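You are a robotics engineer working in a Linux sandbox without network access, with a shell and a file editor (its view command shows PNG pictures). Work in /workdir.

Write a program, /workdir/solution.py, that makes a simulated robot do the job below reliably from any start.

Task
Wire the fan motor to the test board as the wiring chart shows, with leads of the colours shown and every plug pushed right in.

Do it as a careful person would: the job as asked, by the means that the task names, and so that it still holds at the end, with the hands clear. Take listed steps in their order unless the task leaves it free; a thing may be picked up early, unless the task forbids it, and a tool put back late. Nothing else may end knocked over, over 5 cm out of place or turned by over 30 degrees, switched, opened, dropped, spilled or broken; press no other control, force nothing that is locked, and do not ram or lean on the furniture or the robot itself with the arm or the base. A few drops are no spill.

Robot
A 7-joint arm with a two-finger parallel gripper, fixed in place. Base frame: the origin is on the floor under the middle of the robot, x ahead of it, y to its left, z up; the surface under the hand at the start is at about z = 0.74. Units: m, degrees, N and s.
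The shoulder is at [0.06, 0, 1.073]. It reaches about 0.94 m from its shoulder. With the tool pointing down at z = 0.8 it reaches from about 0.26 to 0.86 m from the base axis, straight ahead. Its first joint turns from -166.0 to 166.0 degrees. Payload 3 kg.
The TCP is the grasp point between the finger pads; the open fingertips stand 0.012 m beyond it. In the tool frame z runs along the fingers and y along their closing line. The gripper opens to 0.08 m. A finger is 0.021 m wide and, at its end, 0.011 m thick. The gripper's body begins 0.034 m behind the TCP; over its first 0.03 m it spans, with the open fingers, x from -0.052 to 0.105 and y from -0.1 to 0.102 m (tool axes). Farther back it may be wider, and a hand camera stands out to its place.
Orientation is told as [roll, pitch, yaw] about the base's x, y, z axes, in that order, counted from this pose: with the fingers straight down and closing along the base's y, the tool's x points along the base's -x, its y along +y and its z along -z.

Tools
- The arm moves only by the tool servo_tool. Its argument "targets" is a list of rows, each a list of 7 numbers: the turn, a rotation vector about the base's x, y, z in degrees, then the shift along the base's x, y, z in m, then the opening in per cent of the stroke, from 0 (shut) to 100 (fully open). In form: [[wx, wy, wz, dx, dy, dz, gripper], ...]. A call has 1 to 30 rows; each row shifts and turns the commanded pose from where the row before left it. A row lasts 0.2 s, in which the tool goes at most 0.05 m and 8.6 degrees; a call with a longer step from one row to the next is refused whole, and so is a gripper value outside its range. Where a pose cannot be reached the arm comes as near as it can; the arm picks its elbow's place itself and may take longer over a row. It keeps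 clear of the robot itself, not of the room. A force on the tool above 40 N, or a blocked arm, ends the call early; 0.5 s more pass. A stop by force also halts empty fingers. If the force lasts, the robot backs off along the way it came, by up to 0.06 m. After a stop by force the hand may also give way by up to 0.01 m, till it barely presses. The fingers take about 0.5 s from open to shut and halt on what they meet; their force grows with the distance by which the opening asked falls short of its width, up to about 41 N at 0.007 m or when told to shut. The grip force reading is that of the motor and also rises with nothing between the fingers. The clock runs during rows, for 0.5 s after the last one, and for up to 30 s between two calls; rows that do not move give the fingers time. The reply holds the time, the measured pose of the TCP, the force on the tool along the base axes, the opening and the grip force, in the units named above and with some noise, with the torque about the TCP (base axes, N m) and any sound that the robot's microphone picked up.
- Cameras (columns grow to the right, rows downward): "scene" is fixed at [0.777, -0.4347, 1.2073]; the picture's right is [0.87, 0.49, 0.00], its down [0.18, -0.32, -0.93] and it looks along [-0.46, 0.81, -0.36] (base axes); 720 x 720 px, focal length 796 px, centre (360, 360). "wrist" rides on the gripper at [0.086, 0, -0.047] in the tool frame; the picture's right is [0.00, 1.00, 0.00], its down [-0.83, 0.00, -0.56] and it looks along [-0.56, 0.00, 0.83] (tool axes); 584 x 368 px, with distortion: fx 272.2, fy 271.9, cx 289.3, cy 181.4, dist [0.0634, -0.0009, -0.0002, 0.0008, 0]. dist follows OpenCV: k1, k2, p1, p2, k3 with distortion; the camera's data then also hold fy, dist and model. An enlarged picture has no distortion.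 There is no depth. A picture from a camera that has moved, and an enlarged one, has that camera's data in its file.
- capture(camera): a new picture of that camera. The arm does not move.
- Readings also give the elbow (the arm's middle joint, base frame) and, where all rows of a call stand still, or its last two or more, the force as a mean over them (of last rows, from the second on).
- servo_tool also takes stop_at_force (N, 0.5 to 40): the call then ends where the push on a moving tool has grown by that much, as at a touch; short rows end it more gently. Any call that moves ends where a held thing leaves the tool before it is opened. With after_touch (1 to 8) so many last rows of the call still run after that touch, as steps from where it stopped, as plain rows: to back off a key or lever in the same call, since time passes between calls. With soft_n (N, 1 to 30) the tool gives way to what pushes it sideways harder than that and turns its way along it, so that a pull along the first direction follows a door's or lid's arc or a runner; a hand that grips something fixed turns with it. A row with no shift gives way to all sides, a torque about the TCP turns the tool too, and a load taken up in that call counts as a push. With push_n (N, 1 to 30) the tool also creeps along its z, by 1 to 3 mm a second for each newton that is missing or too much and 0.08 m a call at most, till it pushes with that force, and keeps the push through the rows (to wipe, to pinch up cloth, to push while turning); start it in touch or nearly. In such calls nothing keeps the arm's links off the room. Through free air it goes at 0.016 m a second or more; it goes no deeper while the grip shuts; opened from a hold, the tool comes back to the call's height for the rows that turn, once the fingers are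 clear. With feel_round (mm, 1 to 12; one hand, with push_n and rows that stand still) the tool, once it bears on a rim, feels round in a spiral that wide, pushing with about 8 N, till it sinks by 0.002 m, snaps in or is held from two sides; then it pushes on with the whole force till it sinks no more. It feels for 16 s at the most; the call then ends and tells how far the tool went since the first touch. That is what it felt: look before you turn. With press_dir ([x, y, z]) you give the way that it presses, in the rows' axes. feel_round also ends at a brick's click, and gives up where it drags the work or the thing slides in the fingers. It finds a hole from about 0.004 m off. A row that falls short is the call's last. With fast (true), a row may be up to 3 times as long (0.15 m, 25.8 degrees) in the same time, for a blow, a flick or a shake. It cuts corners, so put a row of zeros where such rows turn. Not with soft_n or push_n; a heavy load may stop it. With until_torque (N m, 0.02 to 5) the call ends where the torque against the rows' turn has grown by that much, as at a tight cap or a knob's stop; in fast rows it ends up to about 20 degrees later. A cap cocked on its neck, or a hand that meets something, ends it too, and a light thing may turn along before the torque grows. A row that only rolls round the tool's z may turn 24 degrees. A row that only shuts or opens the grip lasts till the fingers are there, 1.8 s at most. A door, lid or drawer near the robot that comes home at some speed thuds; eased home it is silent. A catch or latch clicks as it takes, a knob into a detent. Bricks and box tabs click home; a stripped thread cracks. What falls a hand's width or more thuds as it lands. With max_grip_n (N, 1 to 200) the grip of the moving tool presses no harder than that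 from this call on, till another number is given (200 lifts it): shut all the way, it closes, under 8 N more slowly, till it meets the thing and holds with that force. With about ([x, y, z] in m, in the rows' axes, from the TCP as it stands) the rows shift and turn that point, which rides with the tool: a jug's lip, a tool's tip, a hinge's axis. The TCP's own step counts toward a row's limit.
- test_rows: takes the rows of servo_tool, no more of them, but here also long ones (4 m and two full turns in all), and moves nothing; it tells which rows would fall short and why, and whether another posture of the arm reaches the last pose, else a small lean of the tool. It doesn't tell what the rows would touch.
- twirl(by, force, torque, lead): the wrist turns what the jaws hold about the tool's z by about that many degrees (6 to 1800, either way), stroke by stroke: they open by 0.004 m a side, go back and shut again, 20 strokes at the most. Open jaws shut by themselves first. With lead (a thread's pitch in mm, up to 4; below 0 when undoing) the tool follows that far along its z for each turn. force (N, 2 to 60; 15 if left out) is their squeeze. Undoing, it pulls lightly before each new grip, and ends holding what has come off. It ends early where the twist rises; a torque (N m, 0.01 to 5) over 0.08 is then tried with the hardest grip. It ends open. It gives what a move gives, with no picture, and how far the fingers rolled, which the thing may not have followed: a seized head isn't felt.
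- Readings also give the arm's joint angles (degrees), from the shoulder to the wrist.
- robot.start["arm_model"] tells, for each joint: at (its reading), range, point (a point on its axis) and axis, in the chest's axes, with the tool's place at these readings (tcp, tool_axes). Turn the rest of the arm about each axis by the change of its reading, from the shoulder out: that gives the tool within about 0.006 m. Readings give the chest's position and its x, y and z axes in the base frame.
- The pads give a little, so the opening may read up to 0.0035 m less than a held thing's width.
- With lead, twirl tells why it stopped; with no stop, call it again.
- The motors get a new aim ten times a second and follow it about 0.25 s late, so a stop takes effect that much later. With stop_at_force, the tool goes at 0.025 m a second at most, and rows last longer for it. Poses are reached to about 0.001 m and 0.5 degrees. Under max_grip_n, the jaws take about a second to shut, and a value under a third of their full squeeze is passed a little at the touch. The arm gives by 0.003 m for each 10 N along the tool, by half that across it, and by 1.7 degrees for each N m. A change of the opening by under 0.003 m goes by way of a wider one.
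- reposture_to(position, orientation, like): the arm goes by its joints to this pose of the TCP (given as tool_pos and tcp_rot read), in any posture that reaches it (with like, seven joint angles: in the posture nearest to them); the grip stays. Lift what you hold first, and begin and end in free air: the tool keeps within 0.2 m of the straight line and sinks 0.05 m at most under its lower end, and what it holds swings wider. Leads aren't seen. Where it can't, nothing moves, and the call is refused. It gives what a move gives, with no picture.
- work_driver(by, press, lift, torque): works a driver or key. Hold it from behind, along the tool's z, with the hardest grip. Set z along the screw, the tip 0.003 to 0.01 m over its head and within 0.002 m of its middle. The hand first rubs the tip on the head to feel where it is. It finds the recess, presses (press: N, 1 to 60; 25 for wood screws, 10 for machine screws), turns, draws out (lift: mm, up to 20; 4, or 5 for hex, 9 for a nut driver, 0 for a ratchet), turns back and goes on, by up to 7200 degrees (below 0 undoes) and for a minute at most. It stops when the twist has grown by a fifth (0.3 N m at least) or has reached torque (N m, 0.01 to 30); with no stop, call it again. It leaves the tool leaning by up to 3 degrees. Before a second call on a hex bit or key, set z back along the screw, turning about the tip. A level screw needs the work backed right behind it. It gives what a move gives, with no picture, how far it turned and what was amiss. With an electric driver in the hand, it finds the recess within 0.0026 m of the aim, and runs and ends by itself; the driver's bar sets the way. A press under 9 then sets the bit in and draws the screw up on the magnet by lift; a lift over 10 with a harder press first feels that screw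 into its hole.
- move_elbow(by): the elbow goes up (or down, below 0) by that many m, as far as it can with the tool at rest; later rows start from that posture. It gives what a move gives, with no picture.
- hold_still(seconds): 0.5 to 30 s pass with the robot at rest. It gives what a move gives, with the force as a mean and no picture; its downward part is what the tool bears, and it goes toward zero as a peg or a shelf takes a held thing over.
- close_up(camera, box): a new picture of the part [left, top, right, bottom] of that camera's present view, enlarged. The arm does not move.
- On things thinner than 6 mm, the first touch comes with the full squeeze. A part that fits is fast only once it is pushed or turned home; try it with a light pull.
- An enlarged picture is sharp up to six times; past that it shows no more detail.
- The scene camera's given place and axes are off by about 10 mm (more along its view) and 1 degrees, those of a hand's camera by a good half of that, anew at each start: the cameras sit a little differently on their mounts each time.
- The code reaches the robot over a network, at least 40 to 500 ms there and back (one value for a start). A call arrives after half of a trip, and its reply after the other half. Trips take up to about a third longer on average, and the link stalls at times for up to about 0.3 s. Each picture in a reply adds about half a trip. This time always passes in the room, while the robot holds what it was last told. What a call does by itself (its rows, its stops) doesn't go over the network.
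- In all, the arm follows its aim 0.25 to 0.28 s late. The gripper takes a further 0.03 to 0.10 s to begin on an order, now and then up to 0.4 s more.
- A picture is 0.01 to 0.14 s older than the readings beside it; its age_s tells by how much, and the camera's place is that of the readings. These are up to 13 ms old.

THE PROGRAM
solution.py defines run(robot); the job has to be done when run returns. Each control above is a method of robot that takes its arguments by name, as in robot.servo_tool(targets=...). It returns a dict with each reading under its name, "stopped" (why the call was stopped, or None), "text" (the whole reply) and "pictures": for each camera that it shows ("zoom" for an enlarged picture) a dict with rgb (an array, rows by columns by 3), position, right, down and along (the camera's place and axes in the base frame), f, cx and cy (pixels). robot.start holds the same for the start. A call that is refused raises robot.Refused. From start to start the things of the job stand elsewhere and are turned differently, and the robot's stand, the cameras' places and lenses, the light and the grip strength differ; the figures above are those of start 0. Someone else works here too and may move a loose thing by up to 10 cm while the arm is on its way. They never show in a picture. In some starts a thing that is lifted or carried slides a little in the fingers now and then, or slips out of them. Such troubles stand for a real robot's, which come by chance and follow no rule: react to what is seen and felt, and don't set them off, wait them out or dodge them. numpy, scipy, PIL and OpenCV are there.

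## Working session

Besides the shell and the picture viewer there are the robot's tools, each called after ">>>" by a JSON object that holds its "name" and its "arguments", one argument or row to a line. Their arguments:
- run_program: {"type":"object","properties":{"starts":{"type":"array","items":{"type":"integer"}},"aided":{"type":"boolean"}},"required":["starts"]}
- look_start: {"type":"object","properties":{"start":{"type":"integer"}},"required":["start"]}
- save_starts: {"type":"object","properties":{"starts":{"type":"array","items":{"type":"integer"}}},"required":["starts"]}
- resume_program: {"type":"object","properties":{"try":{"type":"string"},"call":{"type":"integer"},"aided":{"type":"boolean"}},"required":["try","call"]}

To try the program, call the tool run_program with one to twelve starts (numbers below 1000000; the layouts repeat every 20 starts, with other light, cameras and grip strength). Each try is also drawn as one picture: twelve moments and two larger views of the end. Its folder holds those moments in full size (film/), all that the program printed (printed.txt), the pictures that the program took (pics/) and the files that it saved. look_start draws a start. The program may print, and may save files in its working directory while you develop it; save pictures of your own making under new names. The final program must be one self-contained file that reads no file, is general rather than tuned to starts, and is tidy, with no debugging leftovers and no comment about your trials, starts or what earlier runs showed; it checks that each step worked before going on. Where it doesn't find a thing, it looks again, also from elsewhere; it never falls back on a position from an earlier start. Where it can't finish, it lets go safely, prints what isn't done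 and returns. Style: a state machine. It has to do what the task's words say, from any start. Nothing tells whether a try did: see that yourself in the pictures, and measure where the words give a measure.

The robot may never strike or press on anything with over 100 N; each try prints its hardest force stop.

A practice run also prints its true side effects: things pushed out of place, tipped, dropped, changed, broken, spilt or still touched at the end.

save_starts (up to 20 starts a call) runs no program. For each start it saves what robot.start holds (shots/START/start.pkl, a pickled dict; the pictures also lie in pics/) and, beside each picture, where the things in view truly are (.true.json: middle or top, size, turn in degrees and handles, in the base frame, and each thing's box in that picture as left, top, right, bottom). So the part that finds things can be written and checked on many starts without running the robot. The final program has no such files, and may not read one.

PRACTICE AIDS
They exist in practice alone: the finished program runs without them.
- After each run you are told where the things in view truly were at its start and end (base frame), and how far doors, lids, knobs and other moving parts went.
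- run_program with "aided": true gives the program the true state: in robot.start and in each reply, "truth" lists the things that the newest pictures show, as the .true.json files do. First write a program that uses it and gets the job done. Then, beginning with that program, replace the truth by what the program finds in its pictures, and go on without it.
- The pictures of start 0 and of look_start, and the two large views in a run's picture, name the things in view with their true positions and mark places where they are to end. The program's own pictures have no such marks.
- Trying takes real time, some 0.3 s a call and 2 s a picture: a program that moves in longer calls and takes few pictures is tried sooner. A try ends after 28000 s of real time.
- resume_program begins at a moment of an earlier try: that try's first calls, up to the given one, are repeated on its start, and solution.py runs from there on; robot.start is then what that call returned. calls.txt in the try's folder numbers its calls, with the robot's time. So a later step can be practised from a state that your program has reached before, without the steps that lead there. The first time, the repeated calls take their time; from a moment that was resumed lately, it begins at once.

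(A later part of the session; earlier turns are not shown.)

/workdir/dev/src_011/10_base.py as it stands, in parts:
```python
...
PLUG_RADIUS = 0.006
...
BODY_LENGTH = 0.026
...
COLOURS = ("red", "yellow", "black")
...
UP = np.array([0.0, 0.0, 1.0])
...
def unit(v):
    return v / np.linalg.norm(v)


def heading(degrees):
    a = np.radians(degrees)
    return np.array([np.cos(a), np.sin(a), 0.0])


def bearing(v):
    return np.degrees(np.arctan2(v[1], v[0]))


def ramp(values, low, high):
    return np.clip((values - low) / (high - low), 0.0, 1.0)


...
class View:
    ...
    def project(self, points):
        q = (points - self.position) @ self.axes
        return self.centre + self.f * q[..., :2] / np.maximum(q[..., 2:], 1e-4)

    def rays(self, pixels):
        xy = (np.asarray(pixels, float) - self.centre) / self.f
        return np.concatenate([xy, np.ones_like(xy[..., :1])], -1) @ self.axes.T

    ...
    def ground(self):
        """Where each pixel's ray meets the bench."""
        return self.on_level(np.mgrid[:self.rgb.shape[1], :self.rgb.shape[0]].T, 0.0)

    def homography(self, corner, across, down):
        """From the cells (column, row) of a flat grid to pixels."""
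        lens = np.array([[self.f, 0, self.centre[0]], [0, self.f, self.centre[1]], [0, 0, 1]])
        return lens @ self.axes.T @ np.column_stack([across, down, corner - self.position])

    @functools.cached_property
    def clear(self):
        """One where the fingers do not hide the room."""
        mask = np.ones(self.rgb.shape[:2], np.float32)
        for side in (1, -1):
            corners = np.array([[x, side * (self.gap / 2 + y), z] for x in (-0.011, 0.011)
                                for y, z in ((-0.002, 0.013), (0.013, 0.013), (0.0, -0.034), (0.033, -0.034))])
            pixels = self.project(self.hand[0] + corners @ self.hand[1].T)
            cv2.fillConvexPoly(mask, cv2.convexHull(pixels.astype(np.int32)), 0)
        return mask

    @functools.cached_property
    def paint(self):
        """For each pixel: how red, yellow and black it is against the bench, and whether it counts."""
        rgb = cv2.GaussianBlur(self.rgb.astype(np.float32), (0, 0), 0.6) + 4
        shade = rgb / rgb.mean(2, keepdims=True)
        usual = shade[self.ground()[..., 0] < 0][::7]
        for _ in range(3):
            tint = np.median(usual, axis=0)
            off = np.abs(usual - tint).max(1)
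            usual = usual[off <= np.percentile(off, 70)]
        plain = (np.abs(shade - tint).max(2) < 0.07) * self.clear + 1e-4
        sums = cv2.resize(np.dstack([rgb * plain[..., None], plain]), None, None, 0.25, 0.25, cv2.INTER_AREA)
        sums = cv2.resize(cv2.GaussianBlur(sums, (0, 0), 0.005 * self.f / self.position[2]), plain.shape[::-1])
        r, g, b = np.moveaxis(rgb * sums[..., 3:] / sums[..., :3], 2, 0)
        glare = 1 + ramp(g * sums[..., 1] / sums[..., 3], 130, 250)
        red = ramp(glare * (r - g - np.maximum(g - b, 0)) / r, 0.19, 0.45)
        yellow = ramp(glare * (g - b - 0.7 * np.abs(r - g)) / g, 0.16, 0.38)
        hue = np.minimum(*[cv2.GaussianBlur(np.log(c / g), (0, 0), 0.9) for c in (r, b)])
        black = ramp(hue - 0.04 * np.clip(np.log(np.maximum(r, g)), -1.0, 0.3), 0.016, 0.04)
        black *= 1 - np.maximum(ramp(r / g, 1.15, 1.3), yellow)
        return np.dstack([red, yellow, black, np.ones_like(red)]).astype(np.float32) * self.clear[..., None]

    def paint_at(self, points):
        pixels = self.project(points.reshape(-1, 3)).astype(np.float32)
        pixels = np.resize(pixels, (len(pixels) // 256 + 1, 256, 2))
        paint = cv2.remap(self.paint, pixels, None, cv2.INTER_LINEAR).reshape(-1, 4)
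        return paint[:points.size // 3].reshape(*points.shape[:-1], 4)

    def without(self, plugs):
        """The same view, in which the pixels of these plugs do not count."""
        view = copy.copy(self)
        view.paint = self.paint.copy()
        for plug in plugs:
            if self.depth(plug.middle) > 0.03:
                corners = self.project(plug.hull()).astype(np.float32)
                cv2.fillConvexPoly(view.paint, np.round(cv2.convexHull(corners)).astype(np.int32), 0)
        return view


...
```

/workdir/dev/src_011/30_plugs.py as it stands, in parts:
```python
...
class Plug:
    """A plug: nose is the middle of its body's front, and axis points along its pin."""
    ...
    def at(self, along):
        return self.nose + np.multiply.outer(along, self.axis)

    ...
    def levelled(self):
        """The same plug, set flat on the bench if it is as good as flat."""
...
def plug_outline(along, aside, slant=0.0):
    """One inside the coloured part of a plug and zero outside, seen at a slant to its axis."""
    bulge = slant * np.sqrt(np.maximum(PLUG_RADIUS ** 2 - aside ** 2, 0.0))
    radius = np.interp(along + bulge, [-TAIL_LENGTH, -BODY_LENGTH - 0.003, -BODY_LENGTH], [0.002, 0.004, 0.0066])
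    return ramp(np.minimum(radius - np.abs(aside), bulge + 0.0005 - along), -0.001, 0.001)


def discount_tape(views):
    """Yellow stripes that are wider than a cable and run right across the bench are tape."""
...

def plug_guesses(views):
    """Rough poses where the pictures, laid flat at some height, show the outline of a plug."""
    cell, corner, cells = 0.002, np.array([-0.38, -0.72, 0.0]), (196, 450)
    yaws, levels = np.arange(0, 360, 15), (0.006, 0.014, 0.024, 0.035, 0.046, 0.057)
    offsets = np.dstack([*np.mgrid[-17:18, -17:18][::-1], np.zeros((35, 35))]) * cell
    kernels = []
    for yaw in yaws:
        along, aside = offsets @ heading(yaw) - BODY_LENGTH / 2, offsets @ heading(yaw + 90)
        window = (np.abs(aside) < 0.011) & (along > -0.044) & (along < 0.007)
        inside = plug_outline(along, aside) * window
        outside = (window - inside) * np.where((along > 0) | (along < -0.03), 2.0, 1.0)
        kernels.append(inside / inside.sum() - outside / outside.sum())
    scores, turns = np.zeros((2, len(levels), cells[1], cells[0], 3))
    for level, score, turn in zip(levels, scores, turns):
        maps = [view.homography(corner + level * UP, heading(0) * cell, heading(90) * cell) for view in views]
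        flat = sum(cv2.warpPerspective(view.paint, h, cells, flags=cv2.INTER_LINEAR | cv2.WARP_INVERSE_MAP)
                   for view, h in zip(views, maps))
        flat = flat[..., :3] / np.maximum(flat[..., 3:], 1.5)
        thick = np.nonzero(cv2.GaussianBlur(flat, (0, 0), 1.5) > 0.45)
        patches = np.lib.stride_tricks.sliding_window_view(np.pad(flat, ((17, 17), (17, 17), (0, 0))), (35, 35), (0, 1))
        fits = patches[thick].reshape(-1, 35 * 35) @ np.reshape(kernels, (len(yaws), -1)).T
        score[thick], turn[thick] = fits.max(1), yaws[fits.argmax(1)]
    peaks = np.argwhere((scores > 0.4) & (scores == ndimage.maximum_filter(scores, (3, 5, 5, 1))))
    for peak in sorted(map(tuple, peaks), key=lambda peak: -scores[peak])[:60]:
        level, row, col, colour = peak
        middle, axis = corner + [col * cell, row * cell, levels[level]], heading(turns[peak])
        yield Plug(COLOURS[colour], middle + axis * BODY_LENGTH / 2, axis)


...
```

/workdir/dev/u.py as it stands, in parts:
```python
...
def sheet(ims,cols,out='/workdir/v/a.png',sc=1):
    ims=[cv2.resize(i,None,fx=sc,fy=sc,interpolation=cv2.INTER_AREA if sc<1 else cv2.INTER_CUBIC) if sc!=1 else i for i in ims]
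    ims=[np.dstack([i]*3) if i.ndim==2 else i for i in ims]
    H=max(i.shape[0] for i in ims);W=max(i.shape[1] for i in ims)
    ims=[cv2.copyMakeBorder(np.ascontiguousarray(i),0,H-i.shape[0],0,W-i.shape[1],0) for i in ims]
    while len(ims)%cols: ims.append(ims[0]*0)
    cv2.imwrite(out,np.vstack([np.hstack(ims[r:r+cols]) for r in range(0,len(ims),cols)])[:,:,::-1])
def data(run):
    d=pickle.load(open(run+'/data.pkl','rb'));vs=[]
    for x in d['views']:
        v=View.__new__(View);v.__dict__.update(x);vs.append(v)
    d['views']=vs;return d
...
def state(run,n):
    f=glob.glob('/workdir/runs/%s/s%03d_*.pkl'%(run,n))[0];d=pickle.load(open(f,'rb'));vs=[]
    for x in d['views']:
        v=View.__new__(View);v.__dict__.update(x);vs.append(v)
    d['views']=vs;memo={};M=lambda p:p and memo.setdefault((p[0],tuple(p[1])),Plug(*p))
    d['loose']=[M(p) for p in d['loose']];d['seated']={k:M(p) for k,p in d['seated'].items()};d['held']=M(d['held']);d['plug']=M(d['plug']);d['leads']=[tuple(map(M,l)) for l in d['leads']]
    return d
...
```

View /workdir/v/a.png

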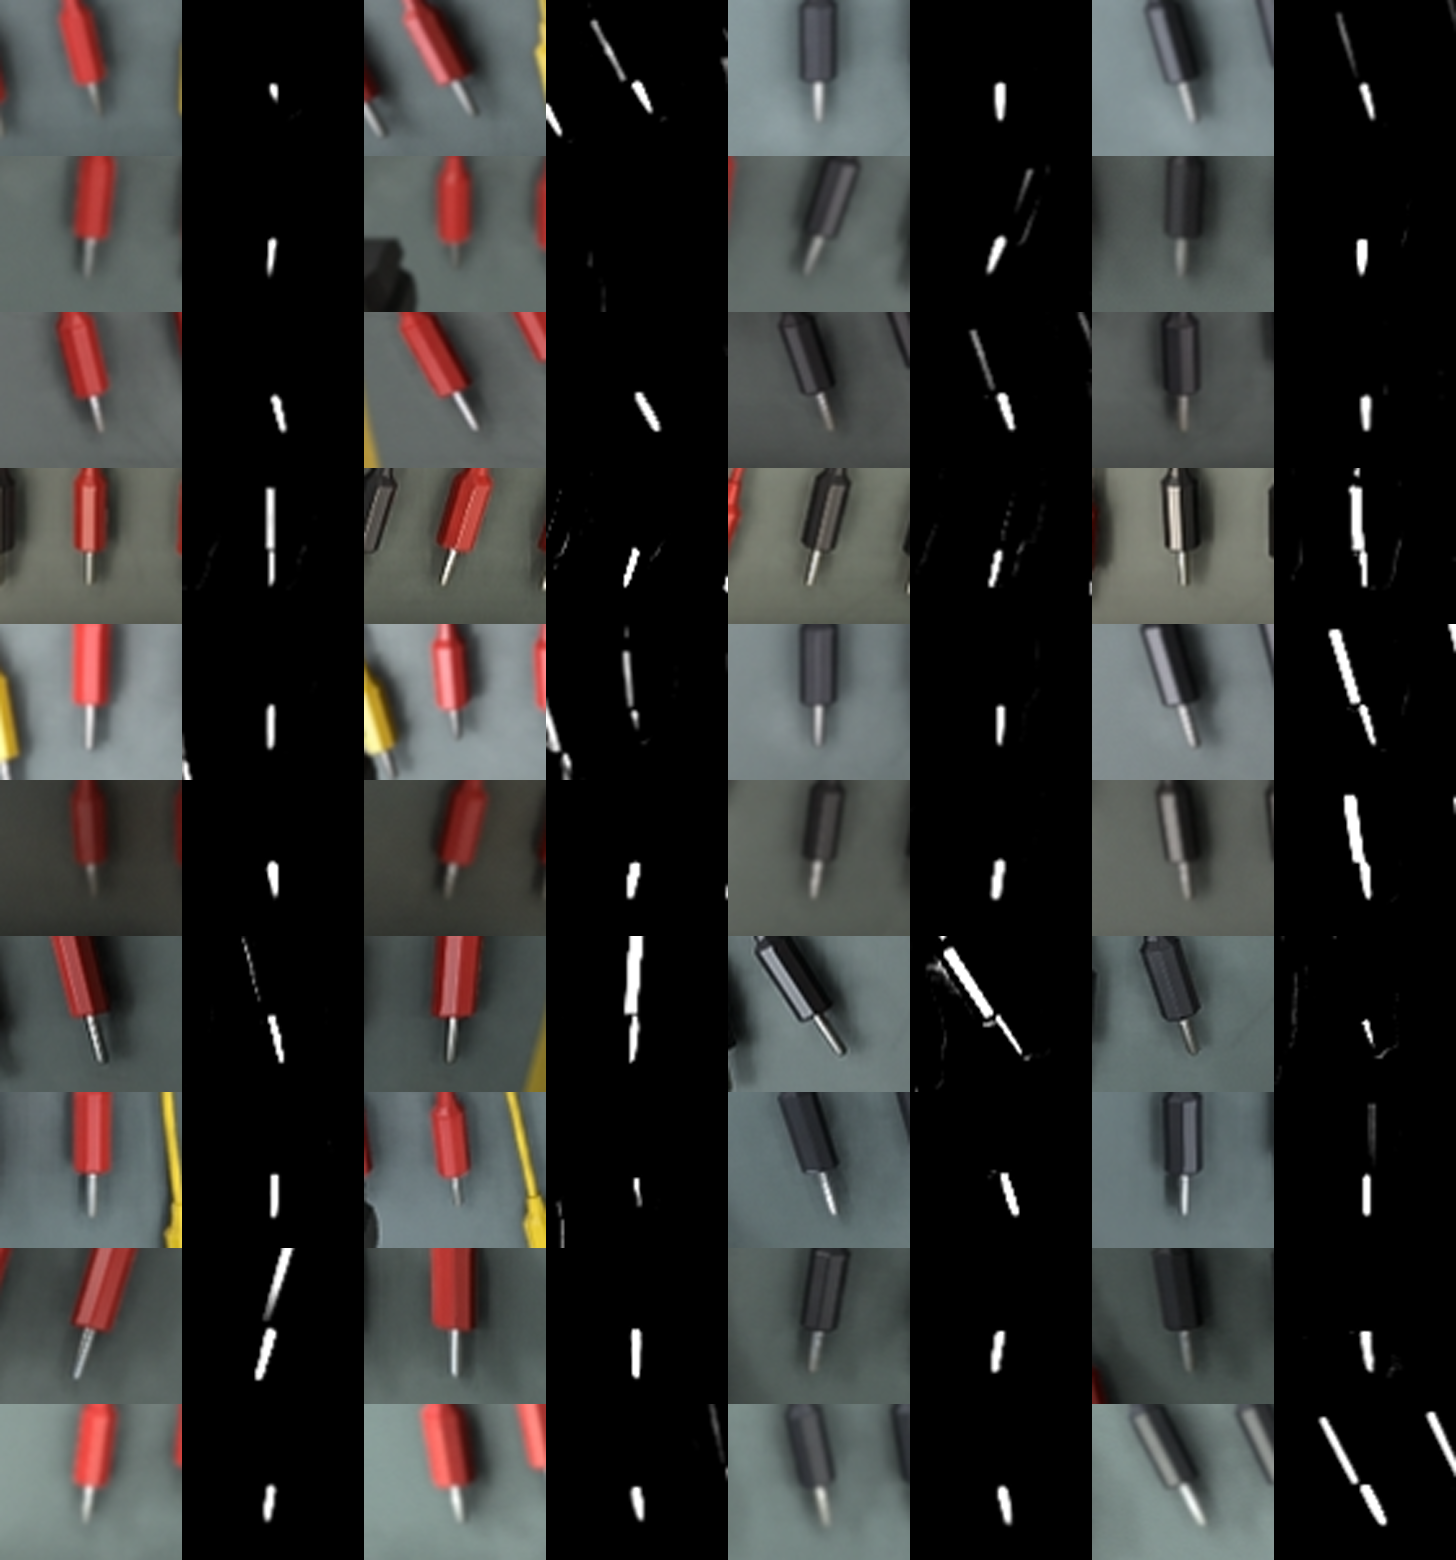

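```bash
cd /workdir; python3 - <<'E'
import re
s=open('src/10_base.py').read()
a=s.index('    @functools.cached_property\n    def paint(self):');b=s.index('    def without(self, plugs):')
new='''    @functools.cached_property
    def against_bench(self):
        """The picture divided by the colour of the bench round each pixel, and that colour's brightness."""
        rgb = cv2.GaussianBlur(self.rgb.astype(np.float32), (0, 0), 0.6) + 4
        shade = rgb / rgb.mean(2, keepdims=True)
        usual = shade[self.ground()[..., 0] < 0][::7]
        for _ in range(3):
            tint = np.median(usual, axis=0)
            off = np.abs(usual - tint).max(1)
            usual = usual[off <= np.percentile(off, 70)]
        plain = (np.abs(shade - tint).max(2) < 0.07) * self.clear + 1e-4
        sums = cv2.resize(np.dstack([rgb * plain[..., None], plain]), None, None, 0.25, 0.25, cv2.INTER_AREA)
        sums = cv2.resize(cv2.GaussianBlur(sums, (0, 0), 0.005 * self.f / self.position[2]), plain.shape[::-1])
        return rgb * sums[..., 3:] / sums[..., :3], sums[..., 1] / sums[..., 3]

    @functools.cached_property
    def shine(self):
        """How much each pixel looks like part of a thin bright streak, as on a plug's pin."""
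        white = self.against_bench[0].min(2)
        streaks = cv2.morphologyEx(white, cv2.MORPH_TOPHAT, np.ones((7, 7)))
        return ramp(np.minimum(streaks, white - 0.95), 0.06, 0.25).astype(np.float32) * self.clear

    @functools.cached_property
    def paint(self):
        """For each pixel: how red, yellow and black it is against the bench, and how much it counts."""
        (r, g, b), light = np.moveaxis(self.against_bench[0], 2, 0), self.against_bench[1]
        glare = 1 + ramp(g * light, 130, 250)
        red = ramp(glare * (r - g - np.maximum(g - b, 0)) / r, 0.19, 0.45)
        yellow = ramp(glare * (g - b - 0.7 * np.abs(r - g)) / g, 0.16, 0.38)
        hue = np.minimum(*[cv2.GaussianBlur(np.log(c / g), (0, 0), 0.9) for c in (r, b)])
        black = ramp(hue - 0.04 * np.clip(np.log(np.maximum(r, g)), -1.0, 0.3), 0.016, 0.04)
        black *= 1 - np.maximum.reduce([ramp(r / g, 1.15, 1.3), yellow, self.shine])
        counts = np.maximum.reduce([1 - self.shine, red, yellow])
        return np.dstack([red, yellow, black, counts]).astype(np.float32) * self.clear[..., None]

    def sample(self, layer, points):
        pixels = self.project(points.reshape(-1, 3)).astype(np.float32)
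        values = cv2.remap(layer, np.resize(pixels, (len(pixels) // 256 + 1, 256, 2)), None, cv2.INTER_LINEAR)
        return values.reshape(-1, *layer.shape[2:])[:len(pixels)].reshape(points.shape[:-1] + layer.shape[2:])

    def paint_at(self, points):
        return self.sample(self.paint, points)

'''
open('src/10_base.py','w').write(s[:a]+new+s[b:])
s=open('src/30_plugs.py').read()
a=s.index('def plug_guesses(views):')
new='''def bareness(paint):
    return (paint[..., 3] - paint[..., :3].sum(-1)).clip(0)


@functools.cache
def plug_stencils(cell):
    """For each yaw: weights for a plug's colour, with bare bench on its left or its right, and for its pin."""
    offsets = np.dstack([*np.mgrid[-17:18, -17:18][::-1], np.zeros((35, 35))]).reshape(-1, 3) * cell
    yaws, colours, pins = np.repeat(np.arange(0, 360, 12), 2), [], []
    for yaw, side in zip(yaws, itertools.cycle((1, -1))):
        along, aside = offsets @ heading(yaw) - BODY_LENGTH / 2, offsets @ heading(yaw + 90)
        window = (np.abs(aside) < 0.011) & (along > -0.044) & (along < 0.007)
        inside = plug_outline(along, aside) * window
        outside = (window - inside) * np.where((along > 0) | (along < -0.03), 2.0, 1.0)
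        outside *= np.where(side * aside > PLUG_RADIUS, 0.2, 1.0)
        pin = ramp(-np.abs(aside), -0.003, -0.001) * (along > 0.001) * (along < 0.014)
        colours.append((inside / inside.sum() - outside / outside.sum()) / 2)
        pins.append(pin / pin.sum())
    return yaws, np.float32(colours).T, np.float32(pins).T


def plug_guesses(views):
    """Rough poses where the pictures, laid flat at some height, show the outline of a plug."""
    cell, corner, cells = 0.002, np.array([-0.38, -0.72, 0.0]), (196, 450)
    levels = (0.006, 0.014, 0.024, 0.035, 0.046, 0.057)
    yaws, outlines, pins = plug_stencils(cell)

    def laid_flat(layers, level):
        maps = [view.homography(corner + level * UP, heading(0) * cell, heading(90) * cell) for view in views]
        return np.array([cv2.warpPerspective(layer, h, cells, flags=cv2.INTER_LINEAR | cv2.WARP_INVERSE_MAP)
                         for layer, h in zip(layers, maps)])

    def patches(flat):
        padded = np.pad(flat, [(17, 17), (17, 17)] + [(0, 0)] * (flat.ndim - 2))
        return np.lib.stride_tricks.sliding_window_view(padded, (35, 35), (0, 1))

    scores, turns = np.zeros((2, len(levels), cells[1], cells[0], 3))
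    for level, score, turn in zip(levels, scores, turns):
        paints = laid_flat([view.paint for view in views], level)
        shine = laid_flat([view.shine for view in views], level).sum(0)
        seen, bare = paints[..., :3].sum(0), bareness(paints).sum(0)[..., None]
        signed = (seen - bare) / (seen + bare + 0.7)
        thick = np.nonzero(cv2.GaussianBlur(signed, (0, 0), 1.5) > 0.1)
        fits = patches(signed)[thick].reshape(-1, 35 * 35) @ outlines
        fits += 0.5 * patches(shine / (shine + bare[..., 0] + 0.7))[thick[:2]].reshape(-1, 35 * 35) @ pins
        score[thick], turn[thick] = fits.max(1), yaws[fits.argmax(1)]
    peaks = np.argwhere((scores > 0.4) & (scores == ndimage.maximum_filter(scores, (3, 5, 5, 1))))
    for peak in sorted(map(tuple, peaks), key=lambda peak: -scores[peak])[:30]:
        level, row, col, colour = peak
        middle, axis = corner + [col * cell, row * cell, levels[level]], heading(turns[peak])
        yield Plug(COLOURS[colour], middle + axis * BODY_LENGTH / 2, axis, scores[peak])


def pin_shown(views, plug):
    """How clearly the views show the shine of a plug's pin."""
    side = unit(np.cross(UP, plug.axis))
    points = plug.at(np.linspace(0.003, 0.013, 6))[:, None] + np.linspace(-0.002, 0.002, 5)[:, None] * side
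    shine = sum(view.sample(view.shine, points).max(1).sum() for view in views)
    bare = sum(bareness(view.paint_at(points)).min(1).sum() for view in views)
    return shine / (shine + bare + 2.0)


def fit_plug(views, guess):
    """Move a plug till its outline matches in the nearest views; the score says how well."""
    along, aside = np.meshgrid(np.arange(-0.044, 0.009, 0.002), np.linspace(-0.01, 0.01, 17))
    index = COLOURS.index(guess.colour)
    views = [view for view in views if view.sample(view.clear, guess.at(along[0])).mean() > 0.6]
    views = sorted(views, key=lambda view: np.linalg.norm(view.position - guess.middle))[:6]
    if len(views) < 2:
        return Plug(guess.colour, guess.nose, guess.axis, 0.0)

    def posed(values):
        axis = unit(heading(bearing(guess.axis) + values[3]) + np.tan(np.radians(values[4])) * UP)
        return Plug(guess.colour, guess.middle + values[:3] / 1000 + axis * BODY_LENGTH / 2, axis)

    def compare(plug):
        for view in views:
            ray = unit(plug.middle - view.position)
            side = np.cross(plug.axis, ray)
            paint = view.paint_at(plug.at(along) + aside[..., None] * unit(side))
            others = np.delete(paint[..., :3], index, -1) @ (1.0, index == 2)
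            outline = plug_outline(along, aside, abs(plug.axis @ ray) / np.linalg.norm(side))
            yield paint[..., index], outline, np.maximum(paint[..., 3] - others, paint[..., index])

    def misfit(values):
        errors = [seen - outline + (1 - weight) * (0.7 * outline + 0.15)
                  for seen, outline, weight in compare(posed(values))]
        return np.r_[np.ravel(errors), values[4] / 8]

    def slopes(values):
        return np.column_stack([(misfit(values + step) - misfit(values - step)) / (2 * step.sum())
                                for step in np.diag([0.5, 0.5, 0.7, 1.5, 2.0])])

    plug = posed(least_squares(misfit, np.zeros(5), slopes, x_scale=[1, 1, 1, 3, 3], ftol=1e-3, max_nfev=15).x)
    seen, outline, weight = map(np.array, zip(*compare(plug)))

    def filled(part):
        return ((seen + 0.05) * part).sum() / ((weight + 0.1) * part).sum()

    body = [filled((outline > 0.9) & (side * aside > 0.002) & (end * (along + 0.013) > 0) & (along > -0.026))
            for side in (1, -1) for end in (1, -1)]
    ahead = filled((outline == 0) & (along > 0.002) & (np.abs(np.abs(aside) - 0.004) < 0.0016))
    neck = filled((outline == 0) & (along < -0.032) & (np.abs(aside) < PLUG_RADIUS + 0.001))
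    shape = min(*body, filled((outline > 0.9) & (along < -0.03)) + 0.2) - (ahead + neck) / 2
    plug.pin = pin_shown(views, plug); plug.shape = shape
    plug.score = 0.7 * shape + 0.3 * plug.pin
    return plug


def find_plugs(views, seated, before):
    """The loose plugs in the views, beginning where they were before. What one explains cannot count for another."""
    views, plugs = [view.without(seated) for view in views], []
    for guesses, least in ((before, 0.7), (None, 0.65), (None, 0.45), (before, 0.3)):
        for guess in plug_guesses(views) if guesses is None else guesses:
            body = sum(view.paint_at(guess.at(np.linspace(-0.022, -0.004, 7))).mean(0) for view in views)
            if body[COLOURS.index(guess.colour)] > max(0.5, bareness(body)):
                plug = fit_plug(views, guess)
                if plug.score > least and plug.middle[2] > 0.0025:
                    q = plug.levelled(); q.pin = plug.pin; q.shape = plug.shape; q.g = guess.score
                    plugs.append(q)
                    views = [view.without([plug]) for view in views]
    return sorted(plugs, key=lambda plug: -plug.score)


'''
open('src/30_plugs.py','w').write(s[:a]+new)
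E
cat > dev/bench.py <<'E'
from u import *
import time,collections,re
def surveys(r):
    return [int(re.search(r's(\d+)_',os.path.basename(f)).group(1)) for f in sorted(glob.glob('../runs/%s/s*_survey.pkl'%r))]
def S(p):return '%s%.2f/%.1f/%.1f(%d,%d,%d;%d)' % (p.colour[0], p.score,p.shape,p.pin, *(p.middle * 1000), bearing(p.axis))
def go(r,ns=None,track=True):
    before=[];last=None;rep=0
    for n in ns or surveys(r):
        d=state(r,n);vs=d['views'][:7]
        key=(sorted(d['seated']),[tuple((p.middle*300).round()) for p in d['loose']])
        rep=rep+1 if key==last else 0;last=key
        if rep>1:continue
        discount_tape(vs);t=time.time()
        F=find_plugs(vs,d['seated'].values(),before if track else []);before=F
        want=collections.Counter(w[0] for w in d['wires'] for k in w[1:] if k not in d['seated']);got=collections.Counter(p.colour for p in F)
        print(r[-3:],n,'%.1fs'%(time.time()-t),'miss',dict(want-got),'extra',dict(got-want),' '.join(S(p) for p in F if p.score<.65),flush=True)
if __name__=='__main__':
    for r in sys.argv[1:]:go(r if '_' in r else '011_start'+r)
E
cd dev; export OMP_NUM_THREADS=1 OPENBLAS_NUM_THREADS=1; (python3 bench.py 100 105 109 103 101 > b1.txt 2>&1 &  timeout 560 python3 bench.py 104 106 107 108 102 > b2.txt 2>&1; wait); cat b1.txt b2.txt | grep -v 'miss {} extra {} $' | cut -c1-260; cat b1.txt b2.txt | wc -l
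```

```text
100 49 2.5s miss {} extra {} y0.61/0.9/0.0(-29,-63,6;11)
100 64 6.0s miss {} extra {} r0.58/0.6/0.6(-95,-332,6;30)
100 73 5.4s miss {} extra {} r0.61/0.6/0.6(-95,-332,6;30) r0.49/0.6/0.2(-163,-177,6;97)
100 75 4.7s miss {} extra {} r0.51/0.6/0.3(-94,-332,6;30)
105 13 2.8s miss {} extra {} y0.65/0.7/0.5(-64,-90,6;1)
105 22 3.0s miss {} extra {} y0.62/0.7/0.5(-63,-90,6;1)
105 74 2.4s miss {} extra {} y0.62/0.7/0.5(-63,-90,6;0)
105 80 2.5s miss {} extra {} y0.60/0.6/0.5(-63,-90,6;0)
105 89 2.4s miss {} extra {} y0.58/0.5/0.7(-57,-102,5;0)
105 98 3.0s miss {} extra {} y0.64/0.7/0.5(-63,-90,6;0) y0.53/0.5/0.6(-57,-102,6;0)
105 109 4.7s miss {} extra {} y0.60/0.5/0.8(-56,-102,6;-1)
109 4 3.4s miss {} extra {} b0.64/0.7/0.6(-101,-249,6;19) b0.62/0.6/0.6(-99,-285,6;18)
109 13 3.0s miss {} extra {} b0.59/0.6/0.6(-101,-249,6;19)
109 22 2.9s miss {} extra {} y0.63/0.7/0.4(-54,-51,6;16) b0.62/0.6/0.8(-99,-286,6;18) b0.60/0.6/0.6(-101,-249,6;19)
109 31 3.4s miss {} extra {} b0.63/0.5/0.8(-82,-245,6;-19) y0.58/0.7/0.2(-54,-51,6;16) b0.56/0.5/0.8(-50,-261,6;-17)
109 40 2.9s miss {} extra {} y0.63/0.7/0.4(-54,-51,6;16) b0.58/0.5/0.9(-62,-224,3;-33)
109 49 3.7s miss {} extra {} y0.64/0.7/0.4(-54,-51,6;16) b0.60/0.5/0.9(-62,-225,3;-33)
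109 58 5.0s miss {} extra {} b0.62/0.5/0.9(-50,-252,6;-46) b0.62/0.5/0.9(-62,-226,5;-35)
109 67 3.6s miss {} extra {} b0.56/0.4/0.9(-54,-224,6;-31)
109 76 2.9s miss {} extra {} y0.65/0.8/0.4(-54,-51,6;16) b0.56/0.5/0.8(-37,-205,6;22) b0.46/0.5/0.5(-27,-242,6;-22)
109 85 4.3s miss {} extra {} y0.64/0.8/0.3(-54,-51,6;16) b0.60/0.5/0.8(-37,-200,6;20) b0.51/0.5/0.5(-27,-240,6;-23)
109 94 4.8s miss {} extra {} b0.58/0.5/0.8(-37,-200,6;20) b0.50/0.5/0.5(-27,-241,6;-25)
109 103 4.0s miss {} extra {} y0.64/0.7/0.6(-65,-12,6;16) b0.62/0.6/0.8(-37,-200,6;20) b0.49/0.5/0.5(-28,-241,6;-25)
109 107 7.3s miss {} extra {} b0.59/0.6/0.7(-38,-200,6;21) y0.52/0.5/0.5(-65,-12,6;15) b0.49/0.5/0.4(-27,-241,6;-24)
109 116 6.5s miss {} extra {} b0.63/0.6/0.7(-37,-200,6;21) y0.56/0.6/0.6(-65,-11,6;15) b0.49/0.5/0.6(-26,-240,6;-24)
109 119 6.5s miss {} extra {} y0.62/0.6/0.6(-64,-12,6;13) b0.61/0.5/0.8(-37,-200,6;20) b0.50/0.5/0.5(-26,-241,6;-25)
109 128 12.2s miss {} extra {} b0.54/0.5/0.6(-27,-240,6;-26) b0.50/0.4/0.8(-37,-200,6;19)
109 130 8.0s miss {} extra {} b0.57/0.5/0.8(-37,-199,6;21) b0.50/0.5/0.6(-26,-239,6;-26)
103 53 4.2s miss {} extra {} r0.62/0.6/0.6(-139,-545,6;-11)
103 110 3.2s miss {} extra {} r0.60/0.6/0.6(-139,-546,6;-11)
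103 147 5.2s miss {} extra {'red': 1} r0.50/0.3/0.8(-153,-192,6;-13)
101 103 2.4s miss {} extra {} y0.61/0.7/0.5(-63,-40,6;3)
104 119 3.6s miss {} extra {} y0.54/0.5/0.6(-132,-142,6;60)
104 126 2.9s miss {} extra {} y0.58/0.5/0.7(-106,-265,6;0)
104 132 3.0s miss {} extra {} y0.50/0.6/0.3(-112,-257,6;15)
104 163 4.8s miss {} extra {} r0.64/0.8/0.4(-77,-60,7;97)
104 169 6.3s miss {'black': 1} extra {} r0.58/0.7/0.2(-77,-60,7;99)
104 175 4.7s miss {'black': 1} extra {} r0.58/0.7/0.2(-77,-60,7;100)
104 178 4.7s miss {'black': 1} extra {} 
104 185 4.7s miss {} extra {} b0.51/0.4/0.8(-81,-464,6;-47) r0.50/0.3/0.8(-52,-223,46;0)
104 191 4.2s miss {} extra {'red': 1} r0.52/0.4/0.8(-56,-222,47;0) b0.45/0.4/0.7(-81,-464,5;-48)
104 200 4.1s miss {'black': 1} extra {'red': 1} r0.50/0.4/0.8(-56,-222,47;2)
104 206 3.8s miss {'black': 1} extra {} 
104 215 5.0s miss {'black': 1} extra {} 
104 217 4.5s miss {'black': 1} extra {} 
104 219 4.2s miss {'black': 1} extra {} r0.64/0.8/0.3(-78,-60,7;110)
104 221 4.8s miss {'black': 1} extra {} 
104 223 3.9s miss {'black': 1} extra {} r0.65/0.8/0.4(-78,-60,7;110)
104 225 4.1s miss {'black': 1} extra {} 
104 227 5.0s miss {'black': 1} extra {} 
104 229 4.9s miss {'black': 1} extra {} 
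104 231 9.4s miss {'black': 1} extra {} 
104 233 10.5s miss {'black': 1} extra {} 
104 239 5.6s miss {'black': 1} extra {} 
104 241 5.9s miss {'black': 1} extra {} 
104 243 10.1s miss {'black': 1} extra {} 
106 4 4.1s miss {} extra {} b0.57/0.6/0.5(-96,-264,6;25)
106 13 12.0s miss {} extra {} b0.61/0.7/0.4(-95,-264,6;25)
106 31 4.1s miss {} extra {} b0.63/0.7/0.4(-96,-264,6;25)
106 40 5.1s miss {} extra {} b0.60/0.7/0.4(-96,-265,6;24)
106 107 4.6s miss {} extra {'red': 1} r0.55/0.5/0.7(-95,-81,20;12)
106 141 3.6s miss {} extra {} y0.58/0.7/0.3(-62,-132,6;72)
106 147 5.2s miss {} extra {} y0.54/0.7/0.2(-52,-137,6;58)
106 153 5.2s miss {} extra {} y0.49/0.7/0.1(-48,-143,6;48)
106 159 7.4s miss {} extra {} y0.56/0.7/0.3(-48,-144,6;47)
106 165 5.6s miss {} extra {} y0.52/0.5/0.6(-87,-162,5;-136)
107 67 2.4s miss {} extra {} b0.62/0.5/0.9(-94,-273,6;11)
107 92 2.0s miss {} extra {} y0.65/0.6/0.8(-127,-440,6;-10)
107 98 1.8s miss {} extra {} y0.65/0.6/0.8(-126,-440,6;-9)
107 120 2.9s miss {} extra {} b0.57/0.4/0.9(-94,-274,6;10)
107 123 2.6s miss {} extra {} b0.53/0.4/0.8(-94,-274,6;10)
107 126 2.8s miss {} extra {} b0.54/0.4/0.9(-94,-274,6;9)
107 135 5.2s miss {} extra {} b0.52/0.4/0.9(-94,-274,6;8)
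108 125 1.3s miss {} extra {} y0.56/0.7/0.1(-84,-139,6;25)
102 103 3.9s miss {'black': 1} extra {} 
102 110 2.2s miss {} extra {} b0.64/0.6/0.8(-147,-496,21;-1)
202
```

```bash
cd /workdir; dev/r <<'E'
from u import *
ims=[]
for r,n in ((109,4),(109,94),(107,126),(106,4),(105,4),(102,4),(108,4),(103,4)):
    d=state('011_start%d'%r,n)
    P=np.mean([p.middle for p in d['loose'] if p.colour=='black'] or [(-.033,-.22,.006)],0)
    vs=sorted(d['views'],key=lambda v:np.linalg.norm((v.position-P)[:2]))[:3]
    for v in vs:
        q=tuple(map(float,v.project(P)));pm=v.paint[...,:3]+.4*(1-v.paint[...,3:])
        dk=(v.against_bench[0].max(2)*200).clip(0,255).astype(np.uint8)
        ims+=[cv2.getRectSubPix(x,(90,76),q) for x in (v.rgb,(pm.clip(0,1)*255).astype(np.uint8),dk)]
sheet(ims,9,sc=2.2)
E
```

```text
(no output)
```

View /workdir/v/a.png

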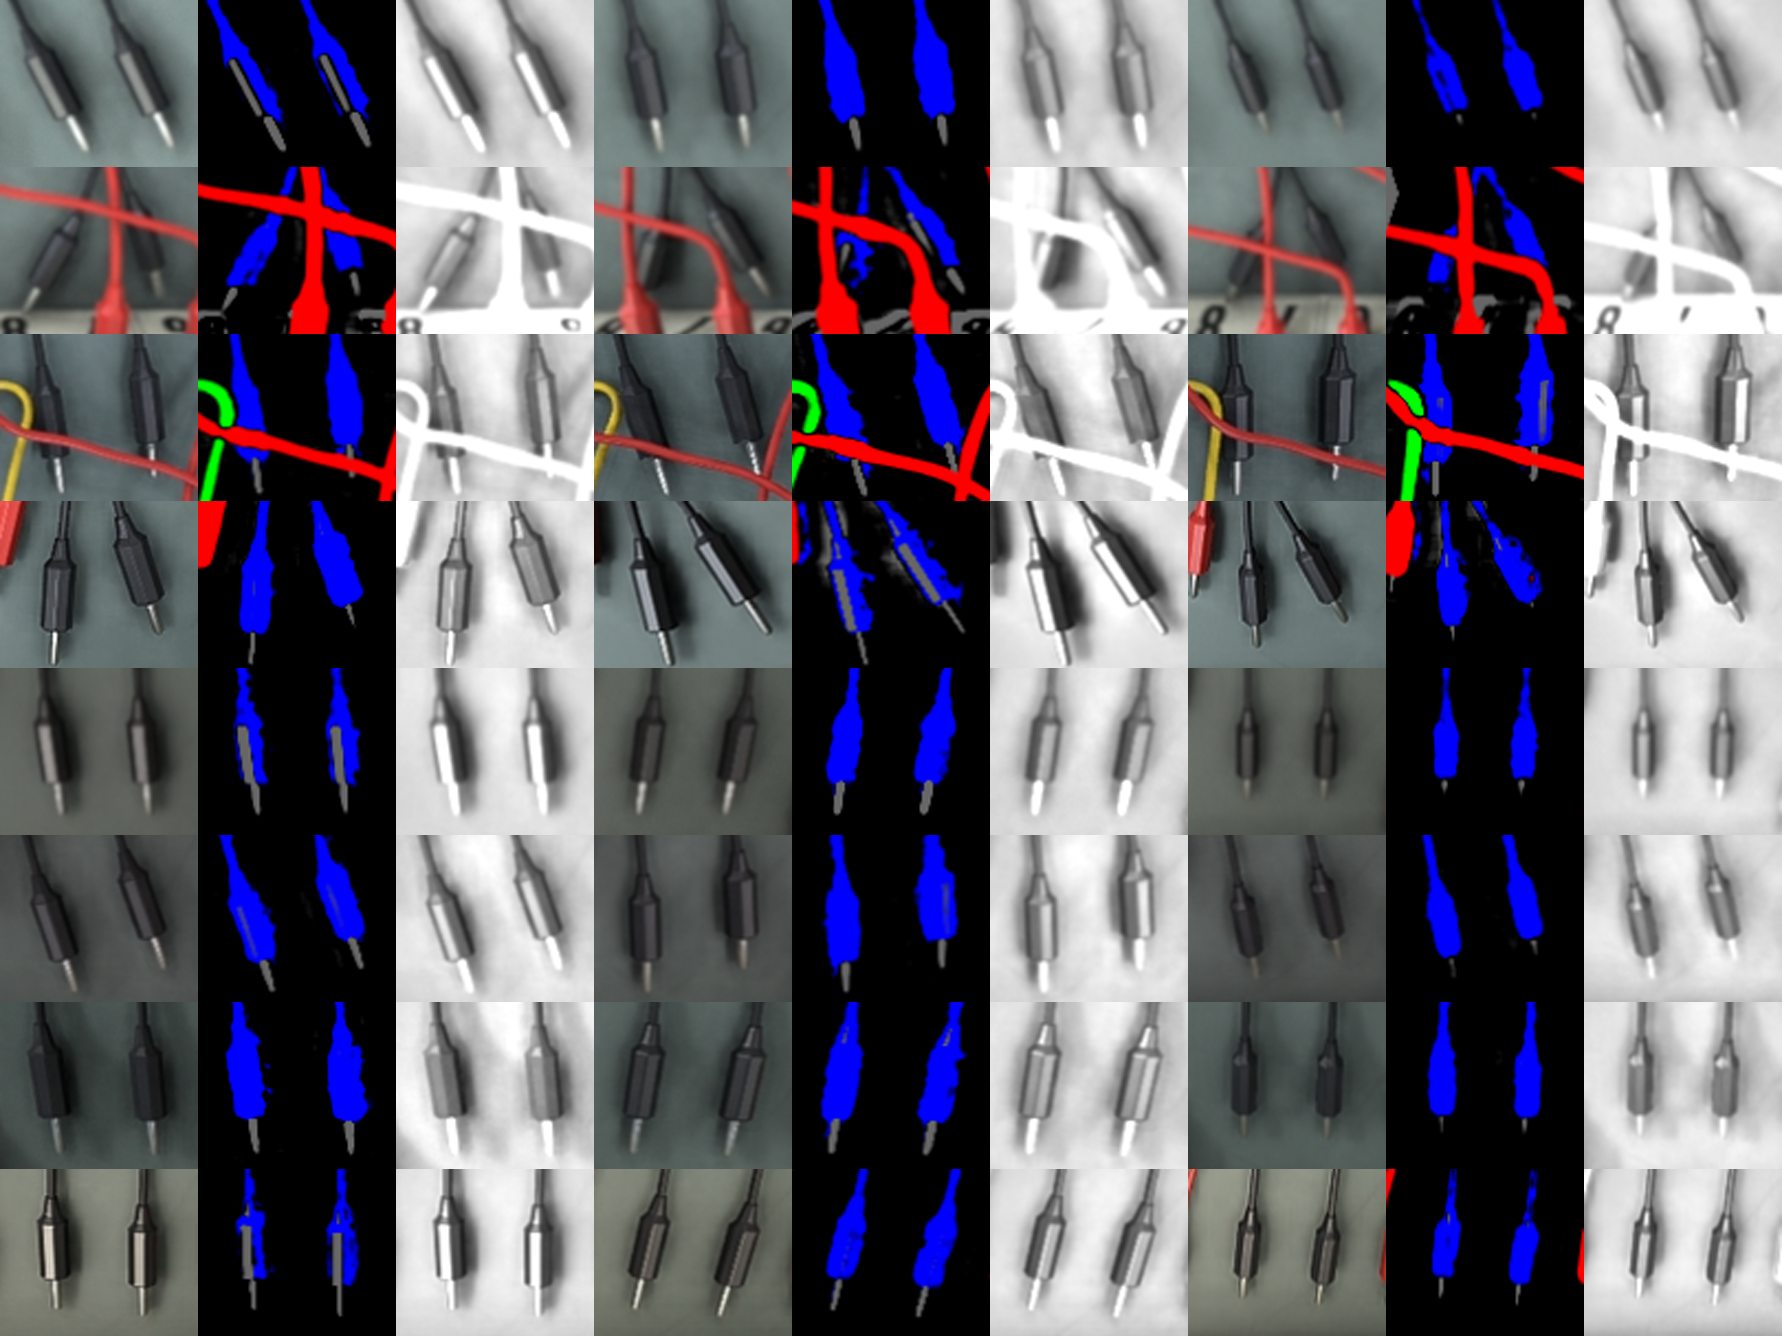

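```bash
cd /workdir; grep -rh -i -o ".\{60\}short.\{60\}" runs/00[2-5]*/printed.txt | head -3; grep -h "pop" runs/011*/log.txt | cut -c1-200 | head; cat > dev/seat.py <<'E'
from bench import *
def gone(p,vs,a,b):
    side=unit(np.cross(UP,p.axis));pts=p.at(np.linspace(a,b,10))[:,None]+np.array([-.002,0,.002])[:,None]*side
    P=np.array([v.paint_at(pts) for v in vs]);seen=P[...,COLOURS.index(p.colour)].sum();bare=bareness(P).sum()
    return bare/(seen+bare+6)
out=collections.defaultdict(list)
for r in range(100,110):
    R='011_start%d'%r
    for n in surveys(R)[2:24:3]:
        d=state(R,n);vs=d['views'][:7];discount_tape(vs)
        col={k:w[0] for w in d['wires'] for k in w[1:]}
        for k,(pl,yaw) in d['sockets'].items():
            p=Plug(col[k],pl,heading(yaw));g=gone(p,vs,-.036,-.012)
            out[(col[k],k in d['seated'])].append((round(float(g),2),r,n,k))
for key,v in out.items():
    v.sort(reverse=key[1]);print(key,len(v),v[:9])
out=[]
for r in range(100,110):
    for f in sorted(glob.glob('../runs/011_start%d/s*_approach.pkl'%r))[:22]:
        n=int(os.path.basename(f)[1:4]);d=state('011_start%d'%r,n);out.append((round(float(gone(d['plug'],d['views'],-.024,-.002)),2),r,n,d['plug'].colour))
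print(sorted(out)[::-1][:12],len(out))
E
cd dev; python3 seat.py
```

```text
   t734 p [ -46.2 -410.4   53.7] aim-p [-0.8 -0.6 -0.4] [-0.1 -6.5 -0.8] F [ 0.3  0.4 -0.1] op 0.0105 45.3 pop 
   t1468 p [ -48.7 -410.8   52.5] aim-p [ 1.7 -1.1  0. ] [-0.  -8.2 -0.8] F [ 0.8 -0.3  0.4] op 0.0107 31.3 pop 
('red', False) 246 [(0.7, 100, 79, 6), (0.71, 100, 103, 6), (0.73, 100, 91, 6), (0.76, 100, 79, 5), (0.76, 100, 103, 5), (0.77, 100, 91, 5), (0.83, 100, 73, 6), (0.83, 100, 97, 6), (0.84, 100, 73, 5)]
('black', False) 58 [(0.25, 102, 103, 11), (0.88, 109, 119, 11), (0.89, 107, 126, 11), (0.9, 107, 92, 11), (0.9, 107, 111, 11), (0.9, 107, 153, 8), (0.9, 108, 17, 11), (0.9, 108, 44, 11), (0.9, 108, 71, 11)]
('yellow', False) 136 [(0.83, 108, 44, 14), (0.84, 108, 98, 14), (0.84, 108, 125, 14), (0.85, 108, 71, 14), (0.86, 108, 17, 14), (0.88, 106, 141, 14), (0.89, 106, 44, 14), (0.89, 106, 71, 14), (0.89, 106, 95, 14)]
('yellow', True) 148 [(0.13, 107, 153, 9), (0.08, 107, 126, 14), (0.08, 102, 103, 14), (0.08, 100, 103, 14), (0.08, 100, 91, 14), (0.08, 100, 79, 14), (0.07, 104, 163, 13), (0.05, 109, 144, 14), (0.05, 109, 132, 14)]
('black', True) 84 [(0.24, 106, 159, 8), (0.19, 107, 153, 11), (0.19, 105, 109, 8), (0.19, 104, 163, 8), (0.18, 105, 121, 8), (0.17, 106, 95, 8), (0.17, 105, 121, 11), (0.17, 105, 71, 8), (0.17, 103, 153, 8)]
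('red', True) 322 [(0.05, 107, 153, 12), (0.01, 104, 163, 7), (0.0, 109, 144, 12), (0.0, 109, 144, 7), (0.0, 109, 144, 6), (0.0, 109, 144, 5), (0.0, 109, 144, 4), (0.0, 109, 144, 3), (0.0, 109, 144, 2)]
[(0.25, 103, 112, 'red'), (0.21, 103, 55, 'black'), (0.16, 109, 118, 'yellow'), (0.15, 103, 124, 'red'), (0.15, 103, 115, 'red'), (0.13, 105, 76, 'red'), (0.13, 105, 73, 'red'), (0.12, 103, 58, 'black'), (0.1, 103, 109, 'red'), (0.1, 101, 105, 'yellow'), (0.09, 104, 121, 'yellow'), (0.09, 103, 46, 'black')] 174
```

```bash
cd /workdir; dev/r <<'E'
from bench import *
d=state('012_start100',9);print(len(d['views']))
ims=[v.rgb for v in d['views']] if d['views'] else []
d=state('011_start100',2);ims+=[v.rgb[::-1,::-1] for v in d['views']]
for v in d['views']:print(v.position,v.f,v.rgb.shape)
d=state('011_start105',2);ims+=[v.rgb[::-1,::-1] for v in d['views']]
sheet(ims,3)
E
```

```text
2
[-0.2506 -0.1975  0.3615] 282.5 (372, 584, 3)
[-0.2505 -0.298   0.3609] 282.5 (372, 584, 3)
```

View /workdir/v/a.png

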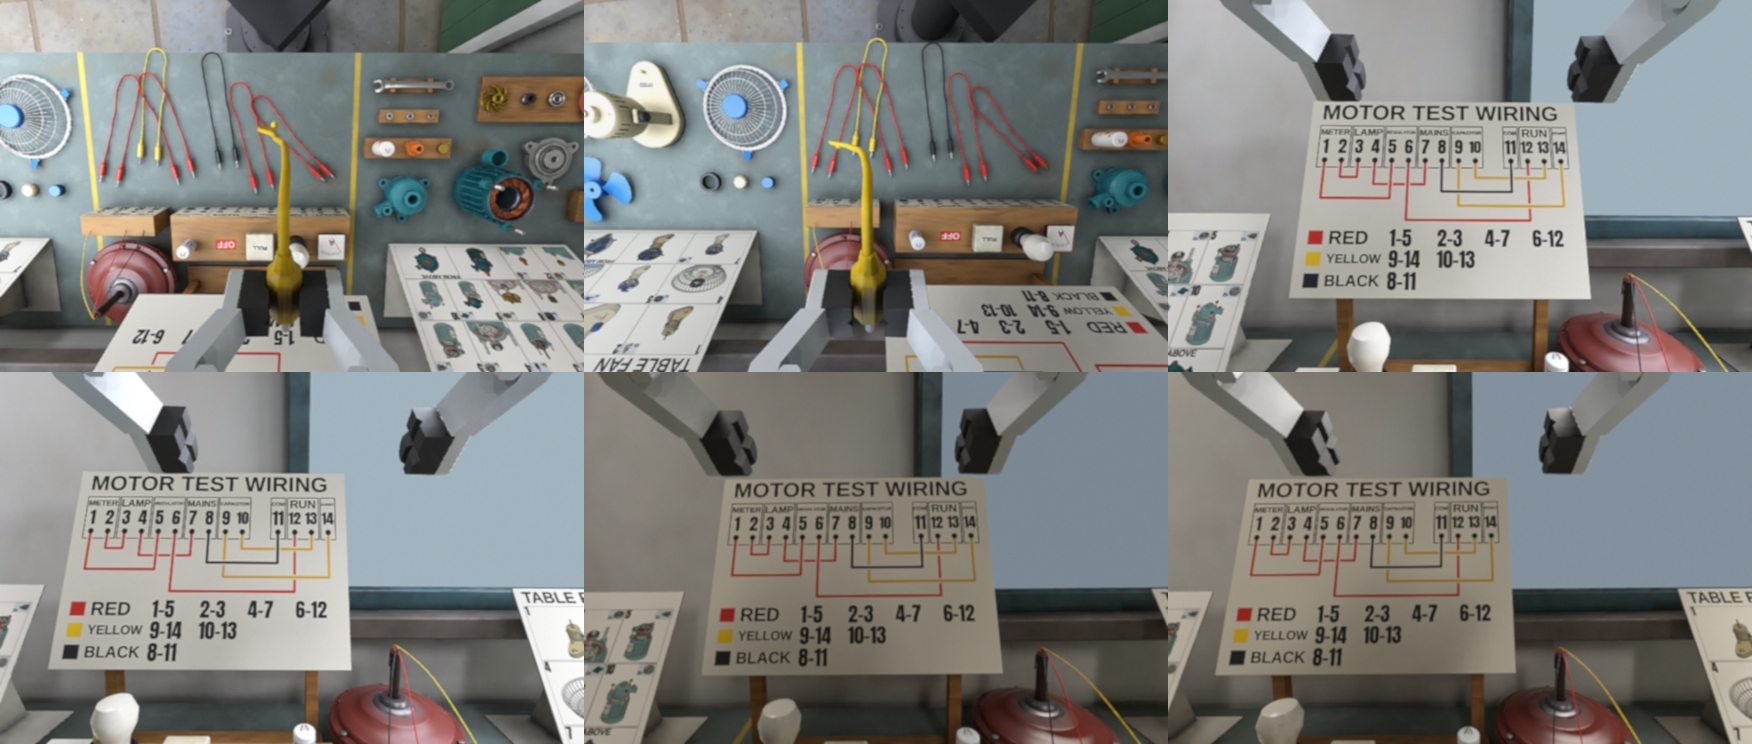

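```bash
cd /workdir; dev/r <<'E'
from bench import *
def quad(v):
    g=cv2.GaussianBlur(v.rgb,(0,0),.7).astype(float);H,W=g.shape[:2]
    best=None
    seed=None
    m=((g[...,0]-g[...,2])/g.sum(2))
    return m
for r,c in ((100,(((1314,101),(1576,103),(1590,299),(1290,298)),((79,472),(345,475),(352,670),(49,668)))),):
    d=state('011_start%d'%r,2);P=[]
    for a,b in zip(*c):
        pa=np.array([583-(a[0]-1168),371-a[1]]);pb=np.array([583-b[0],371-(b[1]-372)])
        A=np.zeros((3,3));B=np.zeros(3)
        for v,p in zip(d['views'],(pa,pb)):
            u=unit(v.rays(p));M=np.eye(3)-np.outer(u,u);A+=M;B+=M@v.position
        print(np.linalg.solve(A,B))
ims=[]
def flat(v):
    up=np.array([np.sin(np.radians(14)),0,np.cos(np.radians(14))])
    H=v.homography(np.array([.14,.15,.3])+.2*up,np.array([0,-.001,0]),-.001*up)
    return cv2.warpPerspective(v.rgb,H,(800,400),flags=cv2.INTER_CUBIC|cv2.WARP_INVERSE_MAP)
for r in range(100,110):ims.append(flat(state('011_start%d'%r,2)['views'][1]))
for r in range(12,20):ims.append(flat(data('../runs/008_start%d'%r)['views'][-1]))
sheet(ims,4,sc=.55)
E
```

```text
[0.1883 0.0228 0.4472]
[ 0.2098 -0.3823  0.4509]
[ 0.1343 -0.3854  0.1638]
[0.1225 0.0346 0.1705]
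```

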